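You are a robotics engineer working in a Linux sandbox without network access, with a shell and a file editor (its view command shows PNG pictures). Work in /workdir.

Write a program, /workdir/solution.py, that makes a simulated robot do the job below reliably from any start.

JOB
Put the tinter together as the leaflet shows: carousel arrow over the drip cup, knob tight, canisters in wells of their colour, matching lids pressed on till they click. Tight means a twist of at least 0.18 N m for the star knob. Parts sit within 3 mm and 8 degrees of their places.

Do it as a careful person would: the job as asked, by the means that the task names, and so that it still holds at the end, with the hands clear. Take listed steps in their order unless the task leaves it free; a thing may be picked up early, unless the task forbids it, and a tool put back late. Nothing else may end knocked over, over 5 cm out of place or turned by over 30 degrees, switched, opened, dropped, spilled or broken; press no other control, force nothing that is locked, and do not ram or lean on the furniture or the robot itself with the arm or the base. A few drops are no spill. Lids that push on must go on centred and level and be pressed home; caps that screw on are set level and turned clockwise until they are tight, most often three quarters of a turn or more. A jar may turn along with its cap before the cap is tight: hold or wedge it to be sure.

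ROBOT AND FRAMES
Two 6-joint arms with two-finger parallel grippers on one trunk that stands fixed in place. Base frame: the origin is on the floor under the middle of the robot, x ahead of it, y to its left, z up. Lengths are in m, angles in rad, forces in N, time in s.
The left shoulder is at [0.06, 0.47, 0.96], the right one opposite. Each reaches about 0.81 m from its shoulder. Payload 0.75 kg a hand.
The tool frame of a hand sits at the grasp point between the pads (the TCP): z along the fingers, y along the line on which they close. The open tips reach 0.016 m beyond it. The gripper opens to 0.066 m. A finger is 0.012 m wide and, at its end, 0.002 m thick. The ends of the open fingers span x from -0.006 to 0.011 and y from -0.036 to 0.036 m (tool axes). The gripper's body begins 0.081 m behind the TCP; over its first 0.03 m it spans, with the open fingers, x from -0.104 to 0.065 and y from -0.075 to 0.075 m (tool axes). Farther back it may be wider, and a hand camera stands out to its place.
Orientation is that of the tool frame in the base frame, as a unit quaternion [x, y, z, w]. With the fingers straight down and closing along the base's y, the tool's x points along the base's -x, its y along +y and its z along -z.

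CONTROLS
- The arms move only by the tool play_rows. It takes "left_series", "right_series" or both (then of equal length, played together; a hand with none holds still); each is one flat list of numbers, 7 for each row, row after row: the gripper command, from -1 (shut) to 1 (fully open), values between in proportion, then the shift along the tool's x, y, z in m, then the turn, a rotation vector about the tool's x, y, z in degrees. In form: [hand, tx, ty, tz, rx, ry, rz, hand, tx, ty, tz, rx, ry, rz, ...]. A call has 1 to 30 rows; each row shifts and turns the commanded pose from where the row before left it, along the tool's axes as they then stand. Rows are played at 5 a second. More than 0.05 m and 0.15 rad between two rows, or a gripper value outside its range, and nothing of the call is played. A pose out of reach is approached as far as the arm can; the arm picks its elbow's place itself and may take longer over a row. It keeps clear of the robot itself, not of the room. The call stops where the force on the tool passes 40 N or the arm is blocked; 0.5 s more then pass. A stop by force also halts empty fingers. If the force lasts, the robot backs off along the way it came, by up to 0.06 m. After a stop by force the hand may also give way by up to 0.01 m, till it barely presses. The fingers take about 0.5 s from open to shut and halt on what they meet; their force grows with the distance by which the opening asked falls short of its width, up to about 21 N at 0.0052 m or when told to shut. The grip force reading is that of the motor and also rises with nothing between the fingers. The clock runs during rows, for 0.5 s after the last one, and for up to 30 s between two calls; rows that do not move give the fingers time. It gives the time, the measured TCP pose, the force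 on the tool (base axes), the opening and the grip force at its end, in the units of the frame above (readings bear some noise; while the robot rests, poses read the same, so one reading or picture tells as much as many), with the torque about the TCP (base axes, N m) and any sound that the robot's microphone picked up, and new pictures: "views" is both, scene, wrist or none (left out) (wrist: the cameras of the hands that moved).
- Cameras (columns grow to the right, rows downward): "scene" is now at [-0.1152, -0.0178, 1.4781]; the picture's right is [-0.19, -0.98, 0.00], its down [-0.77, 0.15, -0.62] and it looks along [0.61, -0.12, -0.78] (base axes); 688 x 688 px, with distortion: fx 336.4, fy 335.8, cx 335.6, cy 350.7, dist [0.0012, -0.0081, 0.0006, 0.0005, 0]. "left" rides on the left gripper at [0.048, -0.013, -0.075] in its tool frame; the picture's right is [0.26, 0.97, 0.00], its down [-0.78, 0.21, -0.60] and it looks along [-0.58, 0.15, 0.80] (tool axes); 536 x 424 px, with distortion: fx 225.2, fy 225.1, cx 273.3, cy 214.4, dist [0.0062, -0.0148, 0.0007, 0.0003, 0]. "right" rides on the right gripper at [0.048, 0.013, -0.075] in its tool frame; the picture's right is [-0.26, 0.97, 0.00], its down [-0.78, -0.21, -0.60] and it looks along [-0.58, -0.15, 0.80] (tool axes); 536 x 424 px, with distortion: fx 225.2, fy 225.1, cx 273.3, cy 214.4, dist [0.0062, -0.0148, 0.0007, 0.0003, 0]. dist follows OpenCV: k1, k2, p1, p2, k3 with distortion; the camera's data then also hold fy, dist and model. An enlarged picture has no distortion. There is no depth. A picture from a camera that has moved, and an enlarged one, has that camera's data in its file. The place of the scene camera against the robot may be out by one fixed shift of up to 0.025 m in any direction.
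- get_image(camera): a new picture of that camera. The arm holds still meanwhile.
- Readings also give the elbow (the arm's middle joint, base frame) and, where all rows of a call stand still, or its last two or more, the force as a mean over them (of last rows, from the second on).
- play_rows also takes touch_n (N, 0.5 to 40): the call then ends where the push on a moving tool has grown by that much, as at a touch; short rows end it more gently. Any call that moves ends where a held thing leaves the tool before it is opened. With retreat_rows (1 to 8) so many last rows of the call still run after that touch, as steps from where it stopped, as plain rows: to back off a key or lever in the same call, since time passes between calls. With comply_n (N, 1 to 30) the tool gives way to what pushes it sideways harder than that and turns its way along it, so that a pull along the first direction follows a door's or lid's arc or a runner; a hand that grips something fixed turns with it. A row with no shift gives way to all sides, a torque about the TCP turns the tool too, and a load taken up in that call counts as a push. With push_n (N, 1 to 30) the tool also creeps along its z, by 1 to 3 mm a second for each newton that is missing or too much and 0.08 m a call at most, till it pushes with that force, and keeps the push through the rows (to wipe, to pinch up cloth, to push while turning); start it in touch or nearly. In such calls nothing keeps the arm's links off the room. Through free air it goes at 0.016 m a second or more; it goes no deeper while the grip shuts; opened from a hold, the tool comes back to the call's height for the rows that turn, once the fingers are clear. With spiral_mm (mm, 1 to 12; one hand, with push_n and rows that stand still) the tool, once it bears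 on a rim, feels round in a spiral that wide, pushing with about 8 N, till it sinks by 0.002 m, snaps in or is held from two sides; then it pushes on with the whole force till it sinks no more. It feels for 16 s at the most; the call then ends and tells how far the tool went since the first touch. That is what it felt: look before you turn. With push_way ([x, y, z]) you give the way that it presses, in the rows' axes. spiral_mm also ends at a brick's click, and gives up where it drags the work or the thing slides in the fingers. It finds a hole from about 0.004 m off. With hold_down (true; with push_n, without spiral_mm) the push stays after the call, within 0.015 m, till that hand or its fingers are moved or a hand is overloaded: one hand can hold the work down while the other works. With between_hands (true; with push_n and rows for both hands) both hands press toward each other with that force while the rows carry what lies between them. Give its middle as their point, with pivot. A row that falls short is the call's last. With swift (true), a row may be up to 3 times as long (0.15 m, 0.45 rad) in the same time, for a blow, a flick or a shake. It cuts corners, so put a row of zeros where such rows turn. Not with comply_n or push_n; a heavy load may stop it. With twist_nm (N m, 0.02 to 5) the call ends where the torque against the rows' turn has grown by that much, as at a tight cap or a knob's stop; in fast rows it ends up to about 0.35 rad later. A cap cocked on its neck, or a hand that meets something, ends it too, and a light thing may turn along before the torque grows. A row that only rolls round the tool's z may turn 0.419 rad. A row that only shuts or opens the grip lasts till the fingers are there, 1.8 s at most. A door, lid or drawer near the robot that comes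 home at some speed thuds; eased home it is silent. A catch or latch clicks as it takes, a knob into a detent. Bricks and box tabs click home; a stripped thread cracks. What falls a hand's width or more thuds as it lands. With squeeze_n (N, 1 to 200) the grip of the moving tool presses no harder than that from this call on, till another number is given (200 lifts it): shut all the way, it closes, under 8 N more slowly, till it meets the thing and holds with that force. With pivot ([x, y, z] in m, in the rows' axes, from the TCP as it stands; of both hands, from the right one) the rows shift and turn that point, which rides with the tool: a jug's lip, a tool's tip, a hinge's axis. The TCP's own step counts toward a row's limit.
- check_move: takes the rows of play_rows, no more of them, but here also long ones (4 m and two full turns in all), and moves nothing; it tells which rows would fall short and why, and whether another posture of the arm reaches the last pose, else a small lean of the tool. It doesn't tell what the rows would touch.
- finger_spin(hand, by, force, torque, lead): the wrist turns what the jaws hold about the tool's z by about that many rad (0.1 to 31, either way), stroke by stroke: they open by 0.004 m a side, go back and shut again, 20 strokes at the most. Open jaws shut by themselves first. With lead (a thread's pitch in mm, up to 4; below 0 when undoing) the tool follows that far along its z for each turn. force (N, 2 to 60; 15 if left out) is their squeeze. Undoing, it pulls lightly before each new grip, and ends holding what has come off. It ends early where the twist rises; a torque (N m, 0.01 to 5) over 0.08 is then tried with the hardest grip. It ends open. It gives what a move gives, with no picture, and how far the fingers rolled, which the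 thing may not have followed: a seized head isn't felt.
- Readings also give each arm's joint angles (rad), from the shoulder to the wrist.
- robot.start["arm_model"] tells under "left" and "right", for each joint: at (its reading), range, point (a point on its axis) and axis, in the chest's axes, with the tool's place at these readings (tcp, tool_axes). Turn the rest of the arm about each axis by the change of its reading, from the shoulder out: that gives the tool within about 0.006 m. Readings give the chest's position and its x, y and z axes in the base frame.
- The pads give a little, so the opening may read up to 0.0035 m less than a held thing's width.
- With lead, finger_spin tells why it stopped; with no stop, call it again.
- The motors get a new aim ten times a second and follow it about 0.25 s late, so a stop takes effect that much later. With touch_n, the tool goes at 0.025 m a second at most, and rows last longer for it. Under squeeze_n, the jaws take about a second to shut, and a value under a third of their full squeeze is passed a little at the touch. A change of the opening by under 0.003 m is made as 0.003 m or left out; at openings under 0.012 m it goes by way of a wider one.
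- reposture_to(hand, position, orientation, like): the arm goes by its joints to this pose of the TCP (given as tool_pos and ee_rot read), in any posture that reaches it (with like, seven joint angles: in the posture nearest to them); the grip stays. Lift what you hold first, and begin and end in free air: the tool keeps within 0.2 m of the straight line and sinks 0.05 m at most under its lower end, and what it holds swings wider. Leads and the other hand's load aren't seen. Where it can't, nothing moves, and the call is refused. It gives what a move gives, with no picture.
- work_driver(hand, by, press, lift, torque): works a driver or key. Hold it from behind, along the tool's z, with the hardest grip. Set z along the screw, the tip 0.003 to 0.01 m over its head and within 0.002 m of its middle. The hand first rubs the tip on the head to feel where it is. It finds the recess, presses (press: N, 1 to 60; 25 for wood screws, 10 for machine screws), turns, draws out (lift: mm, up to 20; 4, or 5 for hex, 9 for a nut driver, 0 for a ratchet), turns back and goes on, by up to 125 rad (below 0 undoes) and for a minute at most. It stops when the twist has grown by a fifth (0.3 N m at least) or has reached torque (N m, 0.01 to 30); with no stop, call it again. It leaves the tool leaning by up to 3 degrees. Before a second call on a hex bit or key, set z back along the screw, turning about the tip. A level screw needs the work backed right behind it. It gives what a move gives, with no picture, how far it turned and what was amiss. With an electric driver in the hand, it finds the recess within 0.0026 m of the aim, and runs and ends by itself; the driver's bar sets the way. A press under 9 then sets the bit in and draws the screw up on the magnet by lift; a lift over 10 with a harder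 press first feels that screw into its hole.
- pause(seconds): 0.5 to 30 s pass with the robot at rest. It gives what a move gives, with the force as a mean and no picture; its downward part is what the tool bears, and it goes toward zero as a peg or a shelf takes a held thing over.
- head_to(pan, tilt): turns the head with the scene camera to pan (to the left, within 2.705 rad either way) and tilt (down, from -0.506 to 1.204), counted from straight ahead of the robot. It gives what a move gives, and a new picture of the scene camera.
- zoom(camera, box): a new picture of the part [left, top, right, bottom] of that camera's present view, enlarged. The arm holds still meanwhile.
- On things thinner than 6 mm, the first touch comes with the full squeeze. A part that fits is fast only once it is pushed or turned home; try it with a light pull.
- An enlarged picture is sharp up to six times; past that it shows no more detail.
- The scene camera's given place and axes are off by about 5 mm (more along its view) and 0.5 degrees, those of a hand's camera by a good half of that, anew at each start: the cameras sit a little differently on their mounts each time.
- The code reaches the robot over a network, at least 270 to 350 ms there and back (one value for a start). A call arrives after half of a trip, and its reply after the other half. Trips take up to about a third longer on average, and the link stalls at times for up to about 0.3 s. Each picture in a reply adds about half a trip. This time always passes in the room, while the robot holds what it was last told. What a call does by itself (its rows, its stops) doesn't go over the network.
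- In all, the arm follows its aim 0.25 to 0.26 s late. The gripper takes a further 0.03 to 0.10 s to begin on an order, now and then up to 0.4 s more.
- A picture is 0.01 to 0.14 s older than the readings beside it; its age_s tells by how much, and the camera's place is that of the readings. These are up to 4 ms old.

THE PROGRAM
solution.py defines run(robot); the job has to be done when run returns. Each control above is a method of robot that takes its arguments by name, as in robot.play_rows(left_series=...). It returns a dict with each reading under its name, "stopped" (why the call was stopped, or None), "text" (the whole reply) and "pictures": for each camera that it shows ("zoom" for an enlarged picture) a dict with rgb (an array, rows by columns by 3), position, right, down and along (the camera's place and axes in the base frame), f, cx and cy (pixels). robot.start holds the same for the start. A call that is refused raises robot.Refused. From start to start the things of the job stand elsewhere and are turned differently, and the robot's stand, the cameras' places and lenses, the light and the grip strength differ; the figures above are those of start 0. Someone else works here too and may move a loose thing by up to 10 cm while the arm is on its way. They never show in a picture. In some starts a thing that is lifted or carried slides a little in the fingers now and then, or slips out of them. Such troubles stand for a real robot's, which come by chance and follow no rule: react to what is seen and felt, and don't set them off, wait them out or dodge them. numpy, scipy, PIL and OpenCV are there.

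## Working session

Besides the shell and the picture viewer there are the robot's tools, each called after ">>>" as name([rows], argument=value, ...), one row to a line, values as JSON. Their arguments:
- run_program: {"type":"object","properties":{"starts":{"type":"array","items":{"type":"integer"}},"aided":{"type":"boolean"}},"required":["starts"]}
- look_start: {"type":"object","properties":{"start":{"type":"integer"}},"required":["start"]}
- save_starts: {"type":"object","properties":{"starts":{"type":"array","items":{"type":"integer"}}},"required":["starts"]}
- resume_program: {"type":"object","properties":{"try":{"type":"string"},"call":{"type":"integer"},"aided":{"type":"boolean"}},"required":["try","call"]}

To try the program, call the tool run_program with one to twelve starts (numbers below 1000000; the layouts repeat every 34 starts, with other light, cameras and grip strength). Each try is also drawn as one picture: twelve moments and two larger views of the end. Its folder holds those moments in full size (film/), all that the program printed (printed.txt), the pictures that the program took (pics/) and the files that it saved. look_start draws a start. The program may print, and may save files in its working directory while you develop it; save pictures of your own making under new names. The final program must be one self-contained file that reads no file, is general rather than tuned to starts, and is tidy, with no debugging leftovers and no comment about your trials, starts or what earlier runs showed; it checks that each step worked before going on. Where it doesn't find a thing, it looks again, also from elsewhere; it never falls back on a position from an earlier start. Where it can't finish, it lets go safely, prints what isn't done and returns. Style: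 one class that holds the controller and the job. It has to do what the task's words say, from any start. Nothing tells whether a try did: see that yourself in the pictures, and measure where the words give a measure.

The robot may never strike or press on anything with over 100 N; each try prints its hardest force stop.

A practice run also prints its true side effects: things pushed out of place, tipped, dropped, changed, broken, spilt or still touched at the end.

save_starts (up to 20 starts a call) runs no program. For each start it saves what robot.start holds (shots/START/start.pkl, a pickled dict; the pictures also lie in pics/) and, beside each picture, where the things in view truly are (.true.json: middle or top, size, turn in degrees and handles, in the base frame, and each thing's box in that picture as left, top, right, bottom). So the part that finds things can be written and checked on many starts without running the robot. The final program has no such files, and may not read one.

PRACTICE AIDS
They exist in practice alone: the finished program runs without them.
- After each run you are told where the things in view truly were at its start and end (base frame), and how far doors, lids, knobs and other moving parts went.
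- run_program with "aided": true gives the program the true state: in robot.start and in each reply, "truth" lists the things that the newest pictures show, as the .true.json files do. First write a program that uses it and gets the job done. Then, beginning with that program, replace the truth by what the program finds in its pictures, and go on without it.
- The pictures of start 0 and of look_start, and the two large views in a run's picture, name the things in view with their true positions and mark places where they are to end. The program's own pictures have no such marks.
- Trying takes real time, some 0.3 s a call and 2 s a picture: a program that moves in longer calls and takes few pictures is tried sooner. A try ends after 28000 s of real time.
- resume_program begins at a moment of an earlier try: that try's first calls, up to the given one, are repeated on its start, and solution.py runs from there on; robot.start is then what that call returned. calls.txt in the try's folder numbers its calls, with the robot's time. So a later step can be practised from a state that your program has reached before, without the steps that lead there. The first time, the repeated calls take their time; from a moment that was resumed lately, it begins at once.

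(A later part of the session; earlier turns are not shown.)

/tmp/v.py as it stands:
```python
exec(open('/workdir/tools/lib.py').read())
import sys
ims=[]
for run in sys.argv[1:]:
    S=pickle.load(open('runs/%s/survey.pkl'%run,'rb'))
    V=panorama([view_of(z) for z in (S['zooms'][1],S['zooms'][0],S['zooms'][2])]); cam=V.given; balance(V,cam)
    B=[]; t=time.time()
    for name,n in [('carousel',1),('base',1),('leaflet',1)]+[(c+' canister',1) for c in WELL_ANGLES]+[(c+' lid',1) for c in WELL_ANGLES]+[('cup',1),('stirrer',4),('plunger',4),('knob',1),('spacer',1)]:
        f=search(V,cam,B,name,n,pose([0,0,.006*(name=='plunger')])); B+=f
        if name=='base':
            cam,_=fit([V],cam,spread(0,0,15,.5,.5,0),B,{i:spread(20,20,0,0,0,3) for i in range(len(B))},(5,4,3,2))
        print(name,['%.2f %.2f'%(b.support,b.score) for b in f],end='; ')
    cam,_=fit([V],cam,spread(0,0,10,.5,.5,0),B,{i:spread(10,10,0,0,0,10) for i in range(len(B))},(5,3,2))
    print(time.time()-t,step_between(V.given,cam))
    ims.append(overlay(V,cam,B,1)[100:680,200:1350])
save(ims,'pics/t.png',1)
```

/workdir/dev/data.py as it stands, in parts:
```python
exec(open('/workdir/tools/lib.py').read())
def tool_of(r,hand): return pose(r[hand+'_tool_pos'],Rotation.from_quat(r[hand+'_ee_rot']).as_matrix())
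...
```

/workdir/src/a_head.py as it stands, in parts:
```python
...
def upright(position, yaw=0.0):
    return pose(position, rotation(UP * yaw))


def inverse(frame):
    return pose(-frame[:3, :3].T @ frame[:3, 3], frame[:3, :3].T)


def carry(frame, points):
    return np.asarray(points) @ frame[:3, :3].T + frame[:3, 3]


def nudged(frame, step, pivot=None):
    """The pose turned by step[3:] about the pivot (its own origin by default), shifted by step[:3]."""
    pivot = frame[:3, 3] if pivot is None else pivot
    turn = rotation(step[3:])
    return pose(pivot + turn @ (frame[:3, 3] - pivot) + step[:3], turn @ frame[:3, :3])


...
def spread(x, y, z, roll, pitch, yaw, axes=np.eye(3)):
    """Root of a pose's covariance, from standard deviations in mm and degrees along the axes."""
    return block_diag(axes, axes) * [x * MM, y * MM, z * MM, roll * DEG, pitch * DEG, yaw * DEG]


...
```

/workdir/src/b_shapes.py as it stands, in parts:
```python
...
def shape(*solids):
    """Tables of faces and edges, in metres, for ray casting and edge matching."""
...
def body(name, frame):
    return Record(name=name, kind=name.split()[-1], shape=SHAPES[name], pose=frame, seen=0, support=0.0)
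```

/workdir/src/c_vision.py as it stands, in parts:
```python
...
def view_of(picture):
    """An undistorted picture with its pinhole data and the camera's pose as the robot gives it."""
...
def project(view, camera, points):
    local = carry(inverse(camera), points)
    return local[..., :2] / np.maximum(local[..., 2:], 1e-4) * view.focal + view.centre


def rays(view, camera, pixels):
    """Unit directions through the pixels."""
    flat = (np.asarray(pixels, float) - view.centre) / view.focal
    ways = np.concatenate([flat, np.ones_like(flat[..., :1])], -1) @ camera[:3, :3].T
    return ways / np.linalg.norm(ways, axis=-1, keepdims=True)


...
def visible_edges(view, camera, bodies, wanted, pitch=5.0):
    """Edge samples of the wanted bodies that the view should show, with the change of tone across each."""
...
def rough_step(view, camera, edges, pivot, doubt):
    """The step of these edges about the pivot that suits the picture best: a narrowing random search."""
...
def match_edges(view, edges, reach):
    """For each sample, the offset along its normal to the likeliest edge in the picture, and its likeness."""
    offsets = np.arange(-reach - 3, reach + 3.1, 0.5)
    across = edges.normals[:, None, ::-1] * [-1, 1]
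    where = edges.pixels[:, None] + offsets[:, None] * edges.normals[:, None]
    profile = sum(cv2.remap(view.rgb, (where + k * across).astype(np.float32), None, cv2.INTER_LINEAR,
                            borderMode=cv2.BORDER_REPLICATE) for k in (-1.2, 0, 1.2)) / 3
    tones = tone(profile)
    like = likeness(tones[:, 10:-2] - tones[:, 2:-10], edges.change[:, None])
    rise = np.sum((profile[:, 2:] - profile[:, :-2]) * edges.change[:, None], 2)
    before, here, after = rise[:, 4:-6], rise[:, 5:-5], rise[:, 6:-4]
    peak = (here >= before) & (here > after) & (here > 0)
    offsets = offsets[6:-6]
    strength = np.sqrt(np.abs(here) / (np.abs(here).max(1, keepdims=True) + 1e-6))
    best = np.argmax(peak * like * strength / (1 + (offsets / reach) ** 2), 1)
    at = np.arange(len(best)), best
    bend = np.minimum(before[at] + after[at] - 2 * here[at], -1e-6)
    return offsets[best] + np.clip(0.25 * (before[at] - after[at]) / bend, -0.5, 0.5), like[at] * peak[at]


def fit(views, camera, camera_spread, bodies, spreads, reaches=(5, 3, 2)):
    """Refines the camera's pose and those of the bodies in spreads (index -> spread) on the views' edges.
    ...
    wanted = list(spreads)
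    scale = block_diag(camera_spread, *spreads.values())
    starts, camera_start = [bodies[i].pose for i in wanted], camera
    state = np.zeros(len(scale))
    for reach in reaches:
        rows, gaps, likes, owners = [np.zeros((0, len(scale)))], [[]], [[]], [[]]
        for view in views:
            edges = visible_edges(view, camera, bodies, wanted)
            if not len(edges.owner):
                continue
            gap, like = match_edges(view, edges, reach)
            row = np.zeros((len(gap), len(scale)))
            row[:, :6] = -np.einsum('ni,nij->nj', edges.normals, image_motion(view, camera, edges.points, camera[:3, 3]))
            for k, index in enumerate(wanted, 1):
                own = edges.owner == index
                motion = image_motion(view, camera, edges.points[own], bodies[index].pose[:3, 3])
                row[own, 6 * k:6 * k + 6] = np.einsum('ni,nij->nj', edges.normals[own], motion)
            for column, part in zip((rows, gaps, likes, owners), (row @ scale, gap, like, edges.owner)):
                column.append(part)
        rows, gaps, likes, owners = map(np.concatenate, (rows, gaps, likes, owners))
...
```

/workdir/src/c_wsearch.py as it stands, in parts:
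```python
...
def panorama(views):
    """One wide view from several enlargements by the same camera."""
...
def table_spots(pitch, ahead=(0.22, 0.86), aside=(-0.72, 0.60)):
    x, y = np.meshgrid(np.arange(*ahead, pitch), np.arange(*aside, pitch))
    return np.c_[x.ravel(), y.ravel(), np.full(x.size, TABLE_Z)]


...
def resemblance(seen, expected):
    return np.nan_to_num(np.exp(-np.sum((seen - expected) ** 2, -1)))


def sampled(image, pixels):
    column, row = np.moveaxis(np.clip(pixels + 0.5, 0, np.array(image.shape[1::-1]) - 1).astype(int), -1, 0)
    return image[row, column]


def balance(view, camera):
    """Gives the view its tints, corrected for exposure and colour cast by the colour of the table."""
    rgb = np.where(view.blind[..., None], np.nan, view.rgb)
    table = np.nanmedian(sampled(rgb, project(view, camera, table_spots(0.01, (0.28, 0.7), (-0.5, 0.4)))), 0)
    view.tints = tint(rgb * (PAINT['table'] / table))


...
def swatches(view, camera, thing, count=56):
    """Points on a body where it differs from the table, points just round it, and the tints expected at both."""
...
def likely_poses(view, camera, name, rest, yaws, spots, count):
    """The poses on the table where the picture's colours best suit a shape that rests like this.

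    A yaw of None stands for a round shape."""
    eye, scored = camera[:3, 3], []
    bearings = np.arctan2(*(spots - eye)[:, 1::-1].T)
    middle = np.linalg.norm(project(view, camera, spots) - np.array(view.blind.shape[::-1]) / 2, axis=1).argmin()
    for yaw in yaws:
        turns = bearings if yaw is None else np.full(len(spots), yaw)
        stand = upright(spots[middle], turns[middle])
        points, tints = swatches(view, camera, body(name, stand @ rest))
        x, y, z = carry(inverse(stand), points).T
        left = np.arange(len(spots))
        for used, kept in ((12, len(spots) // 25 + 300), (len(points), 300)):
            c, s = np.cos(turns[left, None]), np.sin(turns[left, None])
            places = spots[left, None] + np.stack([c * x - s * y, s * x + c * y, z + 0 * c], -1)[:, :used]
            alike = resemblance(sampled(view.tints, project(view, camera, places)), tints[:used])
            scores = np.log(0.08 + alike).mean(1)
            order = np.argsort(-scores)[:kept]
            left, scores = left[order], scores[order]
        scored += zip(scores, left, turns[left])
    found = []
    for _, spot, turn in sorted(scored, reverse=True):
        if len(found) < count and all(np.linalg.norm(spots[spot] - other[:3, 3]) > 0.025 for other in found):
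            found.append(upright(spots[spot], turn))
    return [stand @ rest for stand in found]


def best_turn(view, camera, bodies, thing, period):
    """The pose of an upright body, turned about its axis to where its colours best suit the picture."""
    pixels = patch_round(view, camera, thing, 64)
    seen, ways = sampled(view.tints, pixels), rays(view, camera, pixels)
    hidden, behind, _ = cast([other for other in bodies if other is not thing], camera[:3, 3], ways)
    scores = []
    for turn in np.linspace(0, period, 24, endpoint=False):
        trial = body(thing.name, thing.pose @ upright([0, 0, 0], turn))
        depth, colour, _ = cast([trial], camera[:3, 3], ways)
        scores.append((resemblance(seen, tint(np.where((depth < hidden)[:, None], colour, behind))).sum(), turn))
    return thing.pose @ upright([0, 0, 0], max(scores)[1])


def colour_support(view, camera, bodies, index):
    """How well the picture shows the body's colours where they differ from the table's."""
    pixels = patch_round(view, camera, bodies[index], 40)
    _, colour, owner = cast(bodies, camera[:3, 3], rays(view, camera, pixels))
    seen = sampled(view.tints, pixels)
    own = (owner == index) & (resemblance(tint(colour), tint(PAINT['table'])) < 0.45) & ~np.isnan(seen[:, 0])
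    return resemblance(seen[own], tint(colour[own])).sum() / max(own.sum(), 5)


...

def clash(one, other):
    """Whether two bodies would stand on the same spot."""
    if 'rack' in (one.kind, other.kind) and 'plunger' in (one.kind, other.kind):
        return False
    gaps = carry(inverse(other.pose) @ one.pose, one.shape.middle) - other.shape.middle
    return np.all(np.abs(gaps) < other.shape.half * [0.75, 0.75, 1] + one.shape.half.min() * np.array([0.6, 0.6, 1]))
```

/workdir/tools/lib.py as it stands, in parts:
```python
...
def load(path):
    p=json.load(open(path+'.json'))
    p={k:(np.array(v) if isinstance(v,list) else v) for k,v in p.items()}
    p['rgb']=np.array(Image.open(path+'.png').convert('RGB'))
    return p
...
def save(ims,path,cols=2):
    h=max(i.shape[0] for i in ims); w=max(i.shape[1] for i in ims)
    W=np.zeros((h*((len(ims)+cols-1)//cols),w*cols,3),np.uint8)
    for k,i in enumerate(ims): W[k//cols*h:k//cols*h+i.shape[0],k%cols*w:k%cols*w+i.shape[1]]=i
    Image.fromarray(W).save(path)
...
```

View /workdir/pics/t.png

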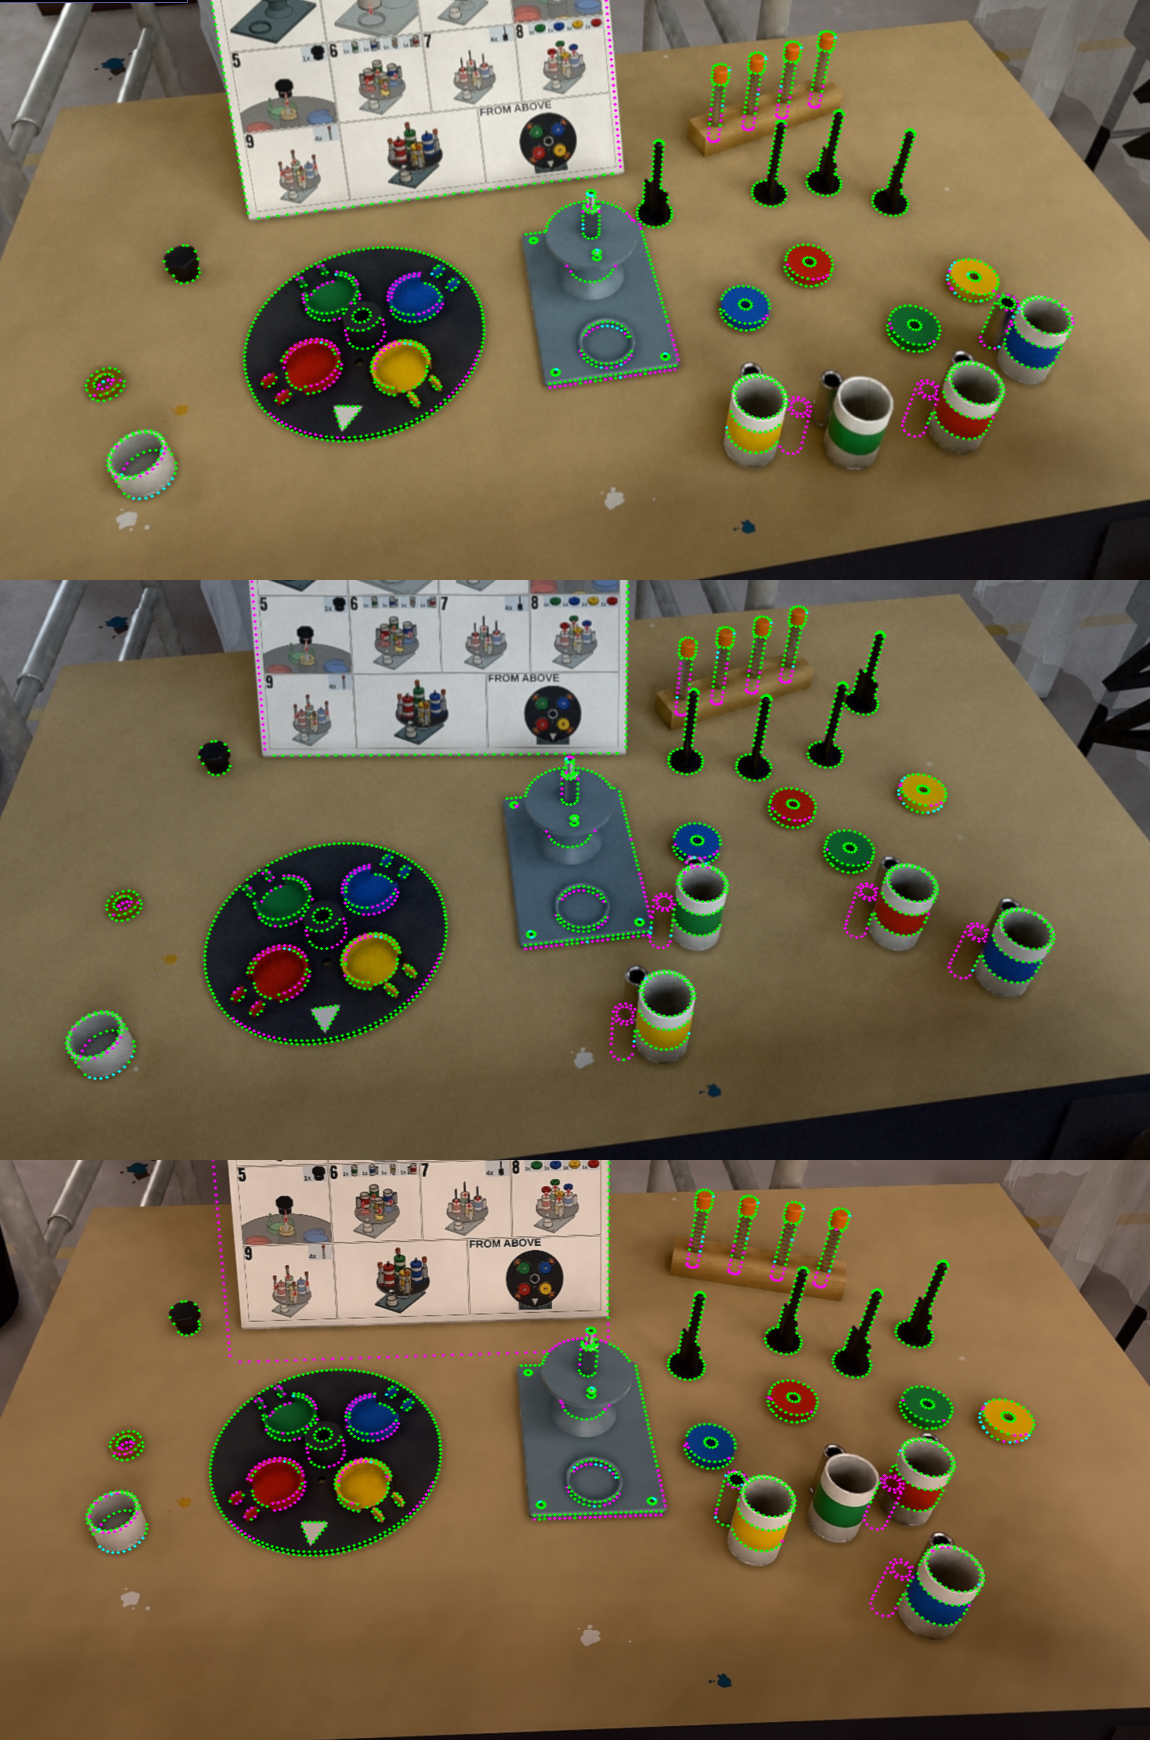

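```bash
cd /workdir && python - <<'E'
s=open('src/c_wsearch.py').read()
i=s.index('def best_turn'); j=s.index('def colour_support')
s=s[:i]+'''def best_turn(view, camera, known, thing):
    """The pose of a body, turned about its own axis to where its edges best suit the picture."""
    scores = {}
    for turn in np.arange(0, TURN_PERIOD[thing.kind], 7.5 * DEG):
        trial = body(thing.name, thing.pose @ upright([0, 0, 0], turn))
        edges = visible_edges(view, camera, known + [trial], [len(known)], 2.5)
        gaps, likes = match_edges(view, edges, 3)
        scores[turn] = np.sum(likes / (1 + (gaps / 2) ** 2) - 0.2)
    return thing.pose @ upright([0, 0, 0], max(scores, key=scores.get))


'''+s[j:]
s=s.replace("return np.nan_to_num(np.exp(-np.sum((seen - expected) ** 2, -1)))","return np.nan_to_num(np.exp(-np.sum((seen - expected) ** 2, -1)), nan=0.3)")
i=s.index('    found = []\n    for frame in likely_poses'); j=s.index('def clash')
s=s[:i]+'''    found, doubt = [], spread(12, 12, 0, 0, 0, 6) if large else spread(3, 3, 0, 0, 0, 5)
    for frame in likely_poses(view, camera, name, rest, [None] if yaws is None else np.array(yaws) * DEG, spots, count + 4):
        thing = body(name, frame)
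        bodies, index = known + [thing], len(known)
        if large:
            edges = visible_edges(view, camera, bodies, [index], 3)
            thing.pose = nudged(frame, rough_step(view, camera, edges, frame[:3, 3], doubt))
        fit([view], camera, FIXED, bodies, {index: doubt}, (6, 3, 2))
        if yaws is None and kind in TURN_PERIOD and thing.support > 0.3:
            thing.pose = best_turn(view, camera, known, thing)
            fit([view], camera, FIXED, bodies, {index: doubt}, (3, 2))
        thing.score = thing.support * min(thing.seen / 25, 1) * colour_support(view, camera, bodies, index)
        found.append(thing)
    chosen = []
    for thing in sorted(found, key=lambda other: -other.score):
        if len(chosen) < count and thing.score > 0.12 and not any(clash(thing, other) for other in known + chosen):
            chosen.append(thing)
    return chosen


'''+s[j:]
i=s.index('def clash')
s=s[:i]+'''def clash(one, other):
    """Whether the middle of one body lies within the other's bounds, or nearly."""
    gaps = carry(inverse(other.pose) @ one.pose, one.shape.middle * UP) - other.shape.middle
    return np.all(np.abs(gaps) < other.shape.half * [0.7, 0.7, 1] + [0.008, 0.008, one.shape.half[2]])
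'''
open('src/c_wsearch.py','w').write(s)
s=open('src/c_vision.py').read()
s=s.replace('''    offsets = np.arange(-reach - 3, reach + 3.1, 0.5)
''','''    if not len(edges.owner):
        return np.zeros(0), np.zeros(0)
    offsets = np.arange(-reach - 3, reach + 3.1, 0.5)
''').replace('''            if not len(edges.owner):
                continue
''','')
open('src/c_vision.py','w').write(s)
E
python /tmp/v.py 008_start102 008_start103 008_start104
```

```text
carousel ['0.70 0.48']; base ['0.73 0.55']; leaflet ['0.67 0.49']; green canister []; red canister ['0.88 0.55']; blue canister ['0.83 0.54']; yellow canister ['0.90 0.57']; green lid ['0.93 0.59']; red lid ['0.89 0.69']; blue lid ['0.98 0.74']; yellow lid ['0.72 0.64']; cup ['0.73 0.66']; stirrer ['1.00 0.42', '0.92 0.39', '0.96 0.36', '0.96 0.35']; plunger ['0.69 0.50', '0.73 0.50', '0.65 0.45', '0.67 0.44']; knob ['1.00 0.31']; spacer ['0.70 0.45']; 13.177157402038574 [ 0.      0.      0.0043 -0.0108  0.0001  0.    ]
carousel ['0.35 0.19']; base ['0.76 0.42']; leaflet ['0.74 0.51']; green canister ['0.85 0.50']; red canister ['0.88 0.56']; blue canister ['0.89 0.56']; yellow canister ['0.89 0.55']; green lid ['0.96 0.62']; red lid ['0.89 0.67']; blue lid ['0.89 0.61']; yellow lid ['0.71 0.60']; cup ['0.73 0.65']; stirrer ['1.00 0.40', '1.00 0.37', '0.98 0.35']; plunger ['0.76 0.57', '0.71 0.50', '0.63 0.44', '0.56 0.43']; knob ['1.00 0.22']; spacer ['0.72 0.49']; 12.336056470870972 [ 0.      0.      0.0144  0.0025  0.0035 -0.    ]
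carousel ['0.31 0.19']; base ['0.75 0.35']; leaflet ['0.62 0.42']; green canister []; red canister ['0.91 0.57']; blue canister []; yellow canister ['0.88 0.57']; green lid ['0.96 0.66']; red lid ['0.94 0.75']; blue lid ['0.92 0.65']; yellow lid ['0.71 0.60']; cup ['0.68 0.60']; stirrer ['1.00 0.43', '1.00 0.41', '1.00 0.41', '1.00 0.38']; plunger ['0.71 0.50', '0.71 0.48', '0.67 0.45', '0.63 0.44']; knob ['1.00 0.30']; spacer ['0.64 0.42']; 13.91685152053833 [ 0.      0.      0.0096  0.0068 -0.0066 -0.    ]
```

View /workdir/pics/t.png

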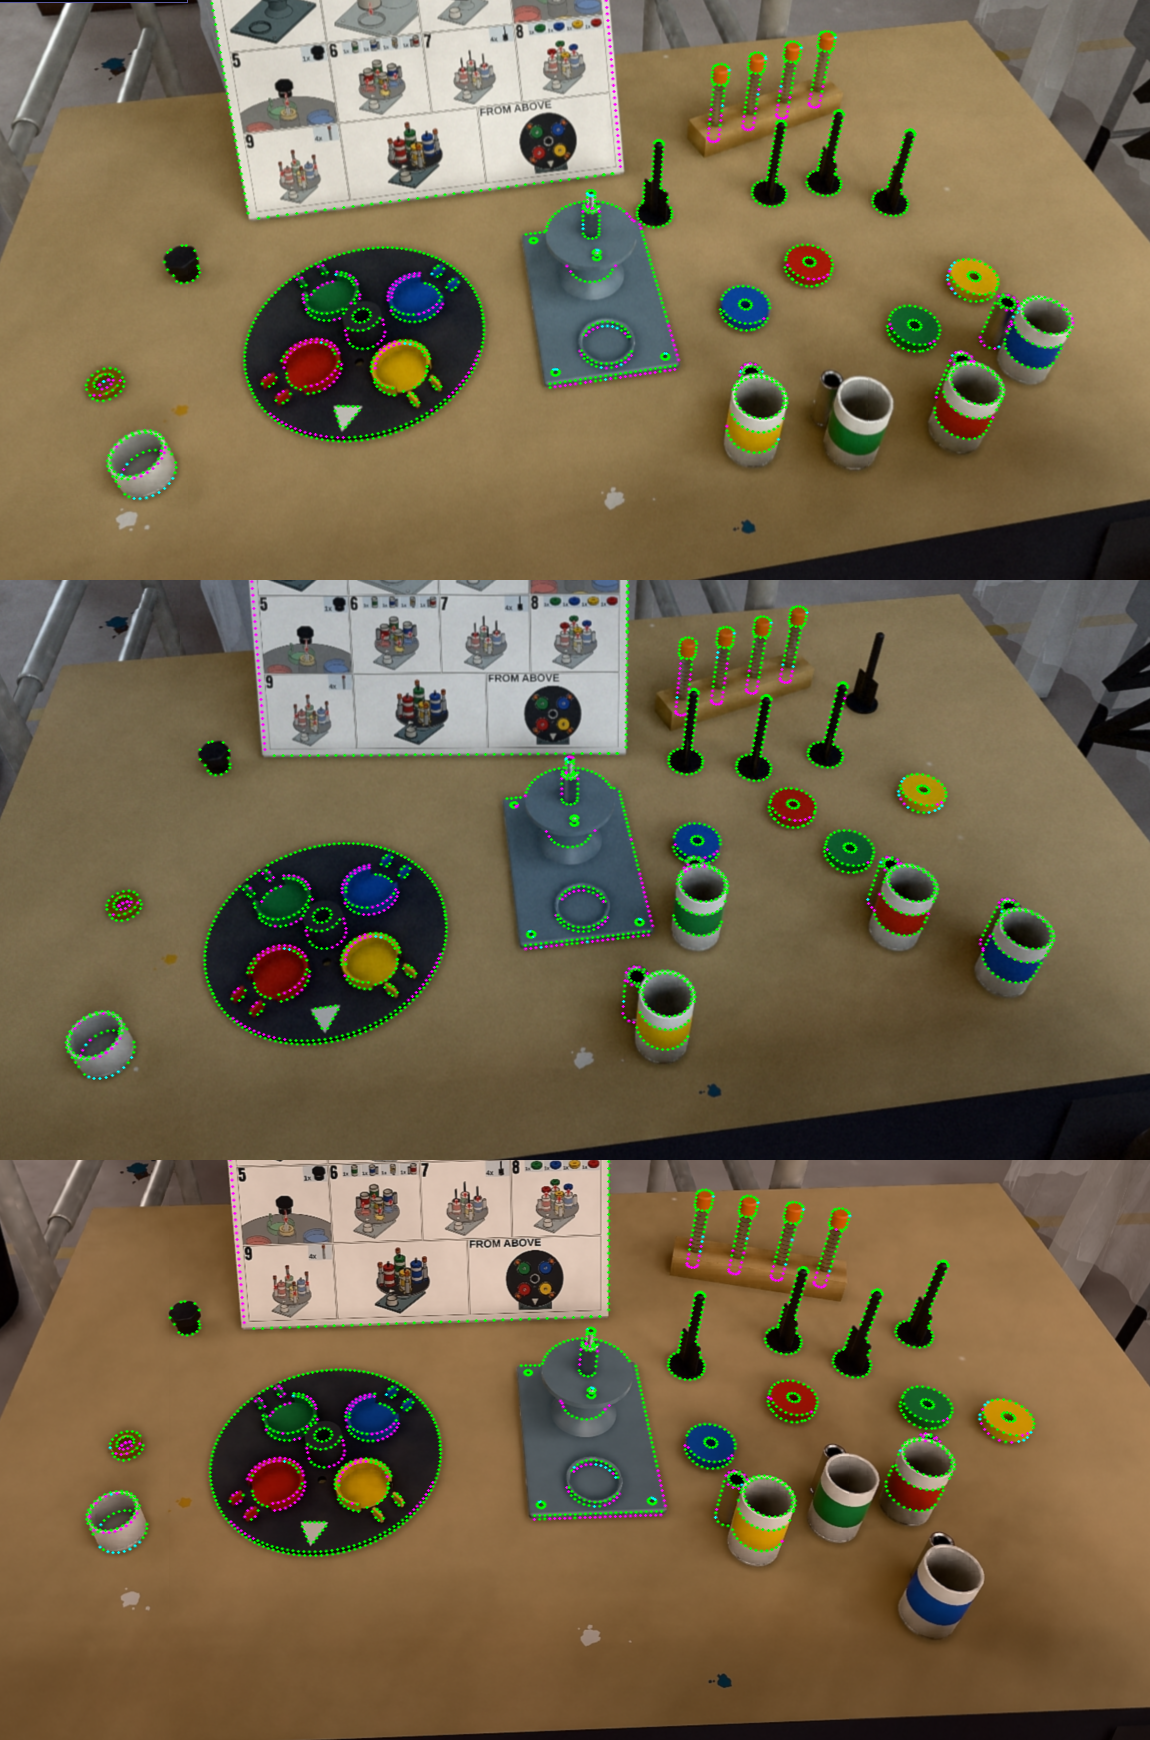

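```bash
cd /workdir && cat > /tmp/d.py <<'E'
exec(open('/workdir/tools/lib.py').read())
S=pickle.load(open('runs/008_start104/survey.pkl','rb'))
V=panorama([view_of(z) for z in (S['zooms'][1],S['zooms'][0],S['zooms'][2])]); cam=V.given; balance(V,cam)
im=V.rgb.astype(np.uint8).copy()
for name in ('green canister','blue canister'):
  for k,p in enumerate(likely_poses(V,cam,name,np.eye(4),[None],table_spots(.003),5)):
    print(name,p[:2,3]); cv2.putText(im,name[0]+str(k),tuple(project(V,cam,p[:3,3]).astype(int)),0,.6,(255,0,255),2)
u=rays(V,cam,np.array([[1040,465.]]))[0]; p=cam[:3,3]+u*(TABLE_Z-cam[2,3])/u[2]; print(p)
b=likely_poses(V,cam,'green canister',np.eye(4),[None],table_spots(.003,(p[0]-.02,p[0]+.02),(p[1]-.02,p[1]+.02)),1)[0]; print(b[:2,3])
pts,t=swatches(V,cam,body('green canister',b)); seen=sampled(V.tints,project(V,cam,pts)); a=resemblance(seen,t)
print(np.log(.08+a).mean()); 
for u in np.unique(t.round(2),axis=0):
    m=np.all(t.round(2)==u,1); print(u,m.sum(),np.median(seen[m],0),a[m].mean())
save([im],'pics/t.png',1)
E
python /tmp/d.py
```

```text
green canister [ 0.517 -0.477]
green canister [0.373 0.291]
green canister [ 0.853 -0.252]
green canister [0.469 0.45 ]
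green canister [0.265 0.456]
blue canister [ 0.481 -0.249]
blue canister [0.373 0.291]
blue canister [ 0.289 -0.402]
blue canister [ 0.853 -0.252]
blue canister [0.469 0.45 ]
[ 0.3898 -0.3513  0.74  ]
[ 0.3938 -0.3443]
-0.9526634
[1.71 5.54 2.75 8.84] 27 [2.0573 6.0071 1.923  8.4658] 0.25799707
[3.44 3.28 3.28 6.93] 2 [ 4.1138  3.4781  2.4081 10.141 ] 9.575905e-06
[ 3.44  3.33  3.23 10.26] 3 [ 4.192   3.4999  2.308  10.0943] 0.23432045
[ 3.48  3.37  3.15 10.75] 13 [ 3.4152  3.371   3.2166 11.0272] 0.8645872
[ 3.48  3.37  3.15 10.95] 6 [ 3.362   3.3591  3.2763 11.1906] 0.8924354
[3.66 3.42 2.92 9.55] 21 [3.7417 3.3727 2.8856 9.3302] 0.41467807
[ 4.08  3.45  2.47 10.22] 24 [4.4635 3.5542 1.9698 9.5496] 0.46208397
```

>>> run_program(starts=[105,106,107,109,110,111,112,113])

```text
start 105: the program ran to its end; ended at 9 s after 7 calls; force stops 0; side effects: none; picture: runs/009_start105/film.png
truly, at the start (base frame, m): drip cup middle [0.382, 0.379, 0.756], turned -105.0 degrees; tinter carousel middle [0.564, 0.251, 0.757], turned -89.0 degrees; brass spacer middle [0.506, 0.408, 0.744], turned -94.0 degrees; red tint canister middle [0.362, -0.301, 0.777], turned 12.0 degrees; tint stirrer middle [0.643, -0.166, 0.794], turned -31.0 degrees; pump plunger middle [0.743, -0.211, 0.799], turned -96.0 degrees; yellow tint canister middle [0.338, -0.035, 0.777], turned 38.0 degrees; tint stirrer middle [0.607, -0.235, 0.794], turned -16.0 degrees; pump plunger middle [0.737, -0.261, 0.799], turned -96.0 degrees; blue tint canister middle [0.418, -0.418, 0.777], turned 6.0 degrees; tint stirrer middle [0.656, -0.324, 0.794], turned -13.0 degrees; pump plunger middle [0.732, -0.311, 0.799], turned -96.0 degrees; green tint canister middle [0.44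, -0.16, 0.777], turned -34.0 degrees; tint stirrer middle [0.602, -0.397, 0.794], turned 31.0 degrees; pump plunger middle [0.726, -0.361, 0.799], turned -96.0 degrees; star knob middle [0.57, 0.436, 0.754], turned -72.0 degrees
truly, at the end (base frame, m): drip cup middle [0.382, 0.379, 0.756], turned -105.0 degrees; tinter carousel middle [0.564, 0.251, 0.757], turned -89.0 degrees; brass spacer middle [0.506, 0.408, 0.744], turned -94.0 degrees; red tint canister middle [0.362, -0.301, 0.777], turned 12.0 degrees; tint stirrer middle [0.643, -0.166, 0.794], turned -31.0 degrees; pump plunger middle [0.743, -0.211, 0.799], turned -96.0 degrees; yellow tint canister middle [0.338, -0.035, 0.777], turned 38.0 degrees; tint stirrer middle [0.607, -0.235, 0.794], turned -16.0 degrees; pump plunger middle [0.737, -0.261, 0.799], turned -96.0 degrees; blue tint canister middle [0.418, -0.418, 0.777], turned 6.0 degrees; tint stirrer middle [0.656, -0.324, 0.794], turned -13.0 degrees; pump plunger middle [0.732, -0.311, 0.799], turned -96.0 degrees; green tint canister middle [0.44, -0.16, 0.777], turned -34.0 degrees; tint stirrer middle [0.602, -0.397, 0.794], turned 31.0 degrees; pump plunger middle [0.726, -0.361, 0.799], turned -96.0 degrees; star knob middle [0.57, 0.436, 0.754], turned -72.0 degrees

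start 106: the program ran to its end; ended at 9 s after 7 calls; force stops 0; side effects: none; picture: runs/009_start106/film.png
truly, at the start (base frame, m): drip cup middle [0.427, 0.414, 0.756], turned -107.0 degrees; tinter carousel middle [0.502, 0.227, 0.757], turned -98.0 degrees; brass spacer middle [0.498, 0.399, 0.744], turned -88.0 degrees; red tint canister middle [0.303, -0.232, 0.777], turned -10.0 degrees; tint stirrer middle [0.659, -0.163, 0.794], turned 12.0 degrees; pump plunger middle [0.687, -0.233, 0.799], turned -85.0 degrees; yellow tint canister middle [0.446, -0.132, 0.777], turned -1.0 degrees; tint stirrer middle [0.614, -0.243, 0.794], turned 8.0 degrees; pump plunger middle [0.691, -0.283, 0.799], turned -85.0 degrees; blue tint canister middle [0.43, -0.315, 0.777], turned -15.0 degrees; tint stirrer middle [0.621, -0.316, 0.794], turned 2.0 degrees; pump plunger middle [0.695, -0.332, 0.799], turned -85.0 degrees; green tint canister middle [0.447, -0.223, 0.777], turned 33.0 degrees; tint stirrer middle [0.598, -0.414, 0.794], turned 24.0 degrees; pump plunger middle [0.699, -0.382, 0.799], turned -85.0 degrees; star knob middle [0.661, 0.439, 0.754], turned -129.0 degrees
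truly, at the end (base frame, m): drip cup middle [0.427, 0.414, 0.756], turned -107.0 degrees; tinter carousel middle [0.502, 0.227, 0.757], turned -98.0 degrees; brass spacer middle [0.498, 0.399, 0.744], turned -88.0 degrees; red tint canister middle [0.303, -0.232, 0.777], turned -10.0 degrees; tint stirrer middle [0.659, -0.163, 0.794], turned 12.0 degrees; pump plunger middle [0.687, -0.233, 0.799], turned -85.0 degrees; yellow tint canister middle [0.446, -0.132, 0.777], turned -1.0 degrees; tint stirrer middle [0.614, -0.243, 0.794], turned 8.0 degrees; pump plunger middle [0.691, -0.283, 0.799], turned -85.0 degrees; blue tint canister middle [0.43, -0.315, 0.777], turned -15.0 degrees; tint stirrer middle [0.621, -0.316, 0.794], turned 2.0 degrees; pump plunger middle [0.695, -0.332, 0.799], turned -85.0 degrees; green tint canister middle [0.447, -0.223, 0.777], turned 33.0 degrees; tint stirrer middle [0.598, -0.414, 0.794], turned 24.0 degrees; pump plunger middle [0.699, -0.382, 0.799], turned -85.0 degrees; star knob middle [0.661, 0.439, 0.754], turned -129.0 degrees

start 107: the program ran to its end; ended at 7 s after 7 calls; force stops 0; side effects: none; picture: runs/009_start107/film.png
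truly, at the start (base frame, m): drip cup middle [0.38, 0.327, 0.756], turned -94.0 degrees; tinter carousel middle [0.437, 0.099, 0.757], turned -80.0 degrees; brass spacer middle [0.53, 0.301, 0.744], turned -102.0 degrees; red tint canister middle [0.38, -0.42, 0.777], turned -13.0 degrees; tint stirrer middle [0.613, -0.27, 0.794], turned -3.0 degrees; pump plunger middle [0.736, -0.273, 0.799], turned -85.0 degrees; yellow tint canister middle [0.331, -0.177, 0.777], turned -21.0 degrees; tint stirrer middle [0.612, -0.344, 0.794], turned -17.0 degrees; pump plunger middle [0.74, -0.322, 0.799], turned -85.0 degrees; blue tint canister middle [0.371, -0.524, 0.777], turned 31.0 degrees; tint stirrer middle [0.616, -0.407, 0.794], turned 11.0 degrees; pump plunger middle [0.745, -0.372, 0.799], turned -85.0 degrees; green tint canister middle [0.439, -0.311, 0.777], turned -9.0 degrees; tint stirrer middle [0.663, -0.508, 0.794], turned -12.0 degrees; pump plunger middle [0.749, -0.422, 0.799], turned -85.0 degrees; star knob middle [0.67, 0.291, 0.754], turned -68.0 degrees
truly, at the end (base frame, m): drip cup middle [0.38, 0.327, 0.756], turned -94.0 degrees; tinter carousel middle [0.437, 0.099, 0.757], turned -80.0 degrees; brass spacer middle [0.53, 0.301, 0.744], turned -102.0 degrees; red tint canister middle [0.38, -0.42, 0.777], turned -13.0 degrees; tint stirrer middle [0.613, -0.27, 0.794], turned -3.0 degrees; pump plunger middle [0.736, -0.273, 0.799], turned -85.0 degrees; yellow tint canister middle [0.331, -0.177, 0.777], turned -21.0 degrees; tint stirrer middle [0.612, -0.344, 0.794], turned -17.0 degrees; pump plunger middle [0.74, -0.322, 0.799], turned -85.0 degrees; blue tint canister middle [0.371, -0.524, 0.777], turned 31.0 degrees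; tint stirrer middle [0.616, -0.407, 0.794], turned 11.0 degrees; pump plunger middle [0.745, -0.372, 0.799], turned -85.0 degrees; green tint canister middle [0.439, -0.311, 0.777], turned -9.0 degrees; tint stirrer middle [0.663, -0.508, 0.794], turned -12.0 degrees; pump plunger middle [0.749, -0.422, 0.799], turned -85.0 degrees; star knob middle [0.67, 0.291, 0.754], turned -68.0 degrees

start 109: the program ran to its end; ended at 8 s after 7 calls; force stops 0; side effects: none; picture: runs/009_start109/film.png
truly, at the start (base frame, m): drip cup middle [0.352, 0.282, 0.756], turned -90.0 degrees; tinter carousel middle [0.483, 0.093, 0.757], turned -89.0 degrees; brass spacer middle [0.494, 0.317, 0.744], turned -112.0 degrees; red tint canister middle [0.417, -0.407, 0.777], turned 7.0 degrees; tint stirrer middle [0.626, -0.263, 0.794], turned 11.0 degrees; pump plunger middle [0.745, -0.272, 0.799], turned -94.0 degrees; yellow tint canister middle [0.333, -0.195, 0.777], turned 3.0 degrees; tint stirrer middle [0.62, -0.348, 0.794], turned 21.0 degrees; pump plunger middle [0.742, -0.322, 0.799], turned -94.0 degrees; blue tint canister middle [0.373, -0.488, 0.777], turned 2.0 degrees; tint stirrer middle [0.615, -0.419, 0.794], turned -1.0 degrees; pump plunger middle [0.739, -0.372, 0.799], turned -94.0 degrees; green tint canister middle [0.356, -0.316, 0.777], turned -20.0 degrees; tint stirrer middle [0.645, -0.482, 0.794], turned 0.0 degrees; pump plunger middle [0.735, -0.422, 0.799], turned -94.0 degrees; star knob middle [0.559, 0.266, 0.754], turned -94.0 degrees
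truly, at the end (base frame, m): drip cup middle [0.352, 0.282, 0.756], turned -90.0 degrees; tinter carousel middle [0.483, 0.093, 0.757], turned -89.0 degrees; brass spacer middle [0.494, 0.317, 0.744], turned -112.0 degrees; red tint canister middle [0.417, -0.407, 0.777], turned 7.0 degrees; tint stirrer middle [0.626, -0.263, 0.794], turned 11.0 degrees; pump plunger middle [0.745, -0.272, 0.799], turned -94.0 degrees; yellow tint canister middle [0.333, -0.195, 0.777], turned 3.0 degrees; tint stirrer middle [0.62, -0.348, 0.794], turned 21.0 degrees; pump plunger middle [0.742, -0.322, 0.799], turned -94.0 degrees; blue tint canister middle [0.373, -0.488, 0.777], turned 2.0 degrees; tint stirrer middle [0.615, -0.419, 0.794], turned -1.0 degrees; pump plunger middle [0.739, -0.372, 0.799], turned -94.0 degrees; green tint canister middle [0.356, -0.316, 0.777], turned -20.0 degrees; tint stirrer middle [0.645, -0.482, 0.794], turned 0.0 degrees; pump plunger middle [0.735, -0.422, 0.799], turned -94.0 degrees; star knob middle [0.559, 0.266, 0.754], turned -94.0 degrees

start 110: the program ran to its end; ended at 8 s after 7 calls; force stops 0; side effects: none; picture: runs/009_start110/film.png
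truly, at the start (base frame, m): drip cup middle [0.34, 0.308, 0.756], turned -55.0 degrees; tinter carousel middle [0.45, 0.114, 0.757], turned -75.0 degrees; brass spacer middle [0.495, 0.337, 0.744], turned -70.0 degrees; red tint canister middle [0.336, -0.366, 0.777], turned -2.0 degrees; tint stirrer middle [0.616, -0.23, 0.794], turned 12.0 degrees; pump plunger middle [0.721, -0.224, 0.799], turned -70.0 degrees; yellow tint canister middle [0.33, -0.222, 0.777], turned -12.0 degrees; tint stirrer middle [0.614, -0.304, 0.794], turned -25.0 degrees; pump plunger middle [0.738, -0.271, 0.799], turned -70.0 degrees; blue tint canister middle [0.411, -0.455, 0.777], turned -5.0 degrees; tint stirrer middle [0.617, -0.402, 0.794], turned -9.0 degrees; pump plunger middle [0.755, -0.318, 0.799], turned -70.0 degrees; green tint canister middle [0.448, -0.231, 0.777], turned -2.0 degrees; tint stirrer middle [0.615, -0.494, 0.794], turned 10.0 degrees; pump plunger middle [0.772, -0.365, 0.799], turned -70.0 degrees; star knob middle [0.595, 0.345, 0.754], turned -99.0 degrees
truly, at the end (base frame, m): drip cup middle [0.34, 0.308, 0.756], turned -55.0 degrees; tinter carousel middle [0.45, 0.114, 0.757], turned -75.0 degrees; brass spacer middle [0.495, 0.337, 0.744], turned -70.0 degrees; red tint canister middle [0.336, -0.366, 0.777], turned -2.0 degrees; tint stirrer middle [0.616, -0.23, 0.794], turned 12.0 degrees; pump plunger middle [0.721, -0.224, 0.799], turned -70.0 degrees; yellow tint canister middle [0.33, -0.222, 0.777], turned -12.0 degrees; tint stirrer middle [0.614, -0.304, 0.794], turned -25.0 degrees; pump plunger middle [0.738, -0.271, 0.799], turned -70.0 degrees; blue tint canister middle [0.411, -0.455, 0.777], turned -5.0 degrees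; tint stirrer middle [0.617, -0.402, 0.794], turned -9.0 degrees; pump plunger middle [0.755, -0.318, 0.799], turned -70.0 degrees; green tint canister middle [0.448, -0.231, 0.777], turned -2.0 degrees; tint stirrer middle [0.615, -0.494, 0.794], turned 10.0 degrees; pump plunger middle [0.772, -0.365, 0.799], turned -70.0 degrees; star knob middle [0.595, 0.345, 0.754], turned -99.0 degrees

start 111: the program ran to its end; ended at 8 s after 7 calls; force stops 0; side effects: none; picture: runs/009_start111/film.png
truly, at the start (base frame, m): drip cup middle [0.417, 0.428, 0.756], turned -62.0 degrees; tinter carousel middle [0.484, 0.238, 0.757], turned -87.0 degrees; brass spacer middle [0.526, 0.433, 0.744], turned -108.0 degrees; red tint canister middle [0.337, -0.326, 0.777], turned -4.0 degrees; tint stirrer middle [0.59, -0.158, 0.794], turned 2.0 degrees; pump plunger middle [0.708, -0.161, 0.799], turned -79.0 degrees; yellow tint canister middle [0.357, -0.135, 0.777], turned -15.0 degrees; tint stirrer middle [0.648, -0.243, 0.794], turned 2.0 degrees; pump plunger middle [0.717, -0.211, 0.799], turned -79.0 degrees; blue tint canister middle [0.379, -0.401, 0.777], turned -4.0 degrees; tint stirrer middle [0.61, -0.303, 0.794], turned -6.0 degrees; pump plunger middle [0.727, -0.26, 0.799], turned -79.0 degrees; green tint canister middle [0.434, -0.271, 0.777], turned 15.0 degrees; tint stirrer middle [0.637, -0.43, 0.794], turned -23.0 degrees; pump plunger middle [0.736, -0.309, 0.799], turned -79.0 degrees; star knob middle [0.616, 0.407, 0.754], turned -72.0 degrees
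truly, at the end (base frame, m): drip cup middle [0.417, 0.428, 0.756], turned -62.0 degrees; tinter carousel middle [0.484, 0.238, 0.757], turned -87.0 degrees; brass spacer middle [0.526, 0.433, 0.744], turned -108.0 degrees; red tint canister middle [0.337, -0.326, 0.777], turned -4.0 degrees; tint stirrer middle [0.59, -0.158, 0.794], turned 2.0 degrees; pump plunger middle [0.708, -0.161, 0.799], turned -79.0 degrees; yellow tint canister middle [0.357, -0.135, 0.777], turned -15.0 degrees; tint stirrer middle [0.648, -0.243, 0.794], turned 2.0 degrees; pump plunger middle [0.717, -0.211, 0.799], turned -79.0 degrees; blue tint canister middle [0.379, -0.401, 0.777], turned -4.0 degrees; tint stirrer middle [0.61, -0.303, 0.794], turned -6.0 degrees; pump plunger middle [0.727, -0.26, 0.799], turned -79.0 degrees; green tint canister middle [0.434, -0.271, 0.777], turned 15.0 degrees; tint stirrer middle [0.637, -0.43, 0.794], turned -23.0 degrees; pump plunger middle [0.736, -0.309, 0.799], turned -79.0 degrees; star knob middle [0.616, 0.407, 0.754], turned -72.0 degrees

start 112: the program ran to its end; ended at 8 s after 7 calls; force stops 0; side effects: none; picture: runs/009_start112/film.png
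truly, at the start (base frame, m): drip cup middle [0.408, 0.421, 0.756], turned -90.0 degrees; tinter carousel middle [0.568, 0.243, 0.757], turned -94.0 degrees; brass spacer middle [0.488, 0.444, 0.744], turned -104.0 degrees; red tint canister middle [0.35, -0.302, 0.777], turned -12.0 degrees; tint stirrer middle [0.645, -0.102, 0.794], turned 33.0 degrees; pump plunger middle [0.695, -0.19, 0.799], turned -79.0 degrees; yellow tint canister middle [0.396, -0.107, 0.777], turned -11.0 degrees; tint stirrer middle [0.59, -0.248, 0.794], turned -5.0 degrees; pump plunger middle [0.705, -0.239, 0.799], turned -79.0 degrees; blue tint canister middle [0.346, -0.384, 0.777], turned 10.0 degrees; tint stirrer middle [0.626, -0.324, 0.794], turned -4.0 degrees; pump plunger middle [0.715, -0.288, 0.799], turned -79.0 degrees; green tint canister middle [0.38, -0.186, 0.777], turned -9.0 degrees; tint stirrer middle [0.622, -0.382, 0.794], turned -2.0 degrees; pump plunger middle [0.725, -0.337, 0.799], turned -79.0 degrees; star knob middle [0.616, 0.4, 0.754], turned -78.0 degrees
truly, at the end (base frame, m): drip cup middle [0.408, 0.421, 0.756], turned -90.0 degrees; tinter carousel middle [0.568, 0.243, 0.757], turned -94.0 degrees; brass spacer middle [0.488, 0.444, 0.744], turned -104.0 degrees; red tint canister middle [0.35, -0.302, 0.777], turned -12.0 degrees; tint stirrer middle [0.645, -0.102, 0.794], turned 33.0 degrees; pump plunger middle [0.695, -0.19, 0.799], turned -79.0 degrees; yellow tint canister middle [0.396, -0.107, 0.777], turned -11.0 degrees; tint stirrer middle [0.59, -0.248, 0.794], turned -5.0 degrees; pump plunger middle [0.705, -0.239, 0.799], turned -79.0 degrees; blue tint canister middle [0.346, -0.384, 0.777], turned 10.0 degrees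; tint stirrer middle [0.626, -0.324, 0.794], turned -4.0 degrees; pump plunger middle [0.715, -0.288, 0.799], turned -79.0 degrees; green tint canister middle [0.38, -0.186, 0.777], turned -9.0 degrees; tint stirrer middle [0.622, -0.382, 0.794], turned -2.0 degrees; pump plunger middle [0.725, -0.337, 0.799], turned -79.0 degrees; star knob middle [0.616, 0.4, 0.754], turned -78.0 degrees

start 113: the program ran to its end; ended at 7 s after 7 calls; force stops 0; side effects: none; picture: runs/009_start113/film.png
truly, at the start (base frame, m): drip cup middle [0.442, 0.334, 0.756], turned -60.0 degrees; tinter carousel middle [0.515, 0.104, 0.757], turned -98.0 degrees; brass spacer middle [0.518, 0.357, 0.744], turned -95.0 degrees; red tint canister middle [0.416, -0.419, 0.777], turned -7.0 degrees; tint stirrer middle [0.612, -0.25, 0.794], turned -2.0 degrees; pump plunger middle [0.747, -0.259, 0.799], turned -101.0 degrees; yellow tint canister middle [0.39, -0.24, 0.777], turned -10.0 degrees; tint stirrer middle [0.608, -0.346, 0.794], turned 0.0 degrees; pump plunger middle [0.738, -0.308, 0.799], turned -101.0 degrees; blue tint canister middle [0.318, -0.49, 0.777], turned -12.0 degrees; tint stirrer middle [0.649, -0.428, 0.794], turned 0.0 degrees; pump plunger middle [0.728, -0.358, 0.799], turned -101.0 degrees; green tint canister middle [0.286, -0.223, 0.777], turned 35.0 degrees; tint stirrer middle [0.598, -0.52, 0.794], turned 26.0 degrees; pump plunger middle [0.719, -0.407, 0.799], turned -101.0 degrees; star knob middle [0.701, 0.309, 0.754], turned -71.0 degrees
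truly, at the end (base frame, m): drip cup middle [0.442, 0.334, 0.756], turned -60.0 degrees; tinter carousel middle [0.515, 0.104, 0.757], turned -98.0 degrees; brass spacer middle [0.518, 0.357, 0.744], turned -95.0 degrees; red tint canister middle [0.416, -0.419, 0.777], turned -7.0 degrees; tint stirrer middle [0.612, -0.25, 0.794], turned -2.0 degrees; pump plunger middle [0.747, -0.259, 0.799], turned -101.0 degrees; yellow tint canister middle [0.39, -0.24, 0.777], turned -10.0 degrees; tint stirrer middle [0.608, -0.346, 0.794], turned 0.0 degrees; pump plunger middle [0.738, -0.308, 0.799], turned -101.0 degrees; blue tint canister middle [0.318, -0.49, 0.777], turned -12.0 degrees; tint stirrer middle [0.649, -0.428, 0.794], turned 0.0 degrees; pump plunger middle [0.728, -0.358, 0.799], turned -101.0 degrees; green tint canister middle [0.286, -0.223, 0.777], turned 35.0 degrees; tint stirrer middle [0.598, -0.52, 0.794], turned 26.0 degrees; pump plunger middle [0.719, -0.407, 0.799], turned -101.0 degrees; star knob middle [0.701, 0.309, 0.754], turned -71.0 degrees
```

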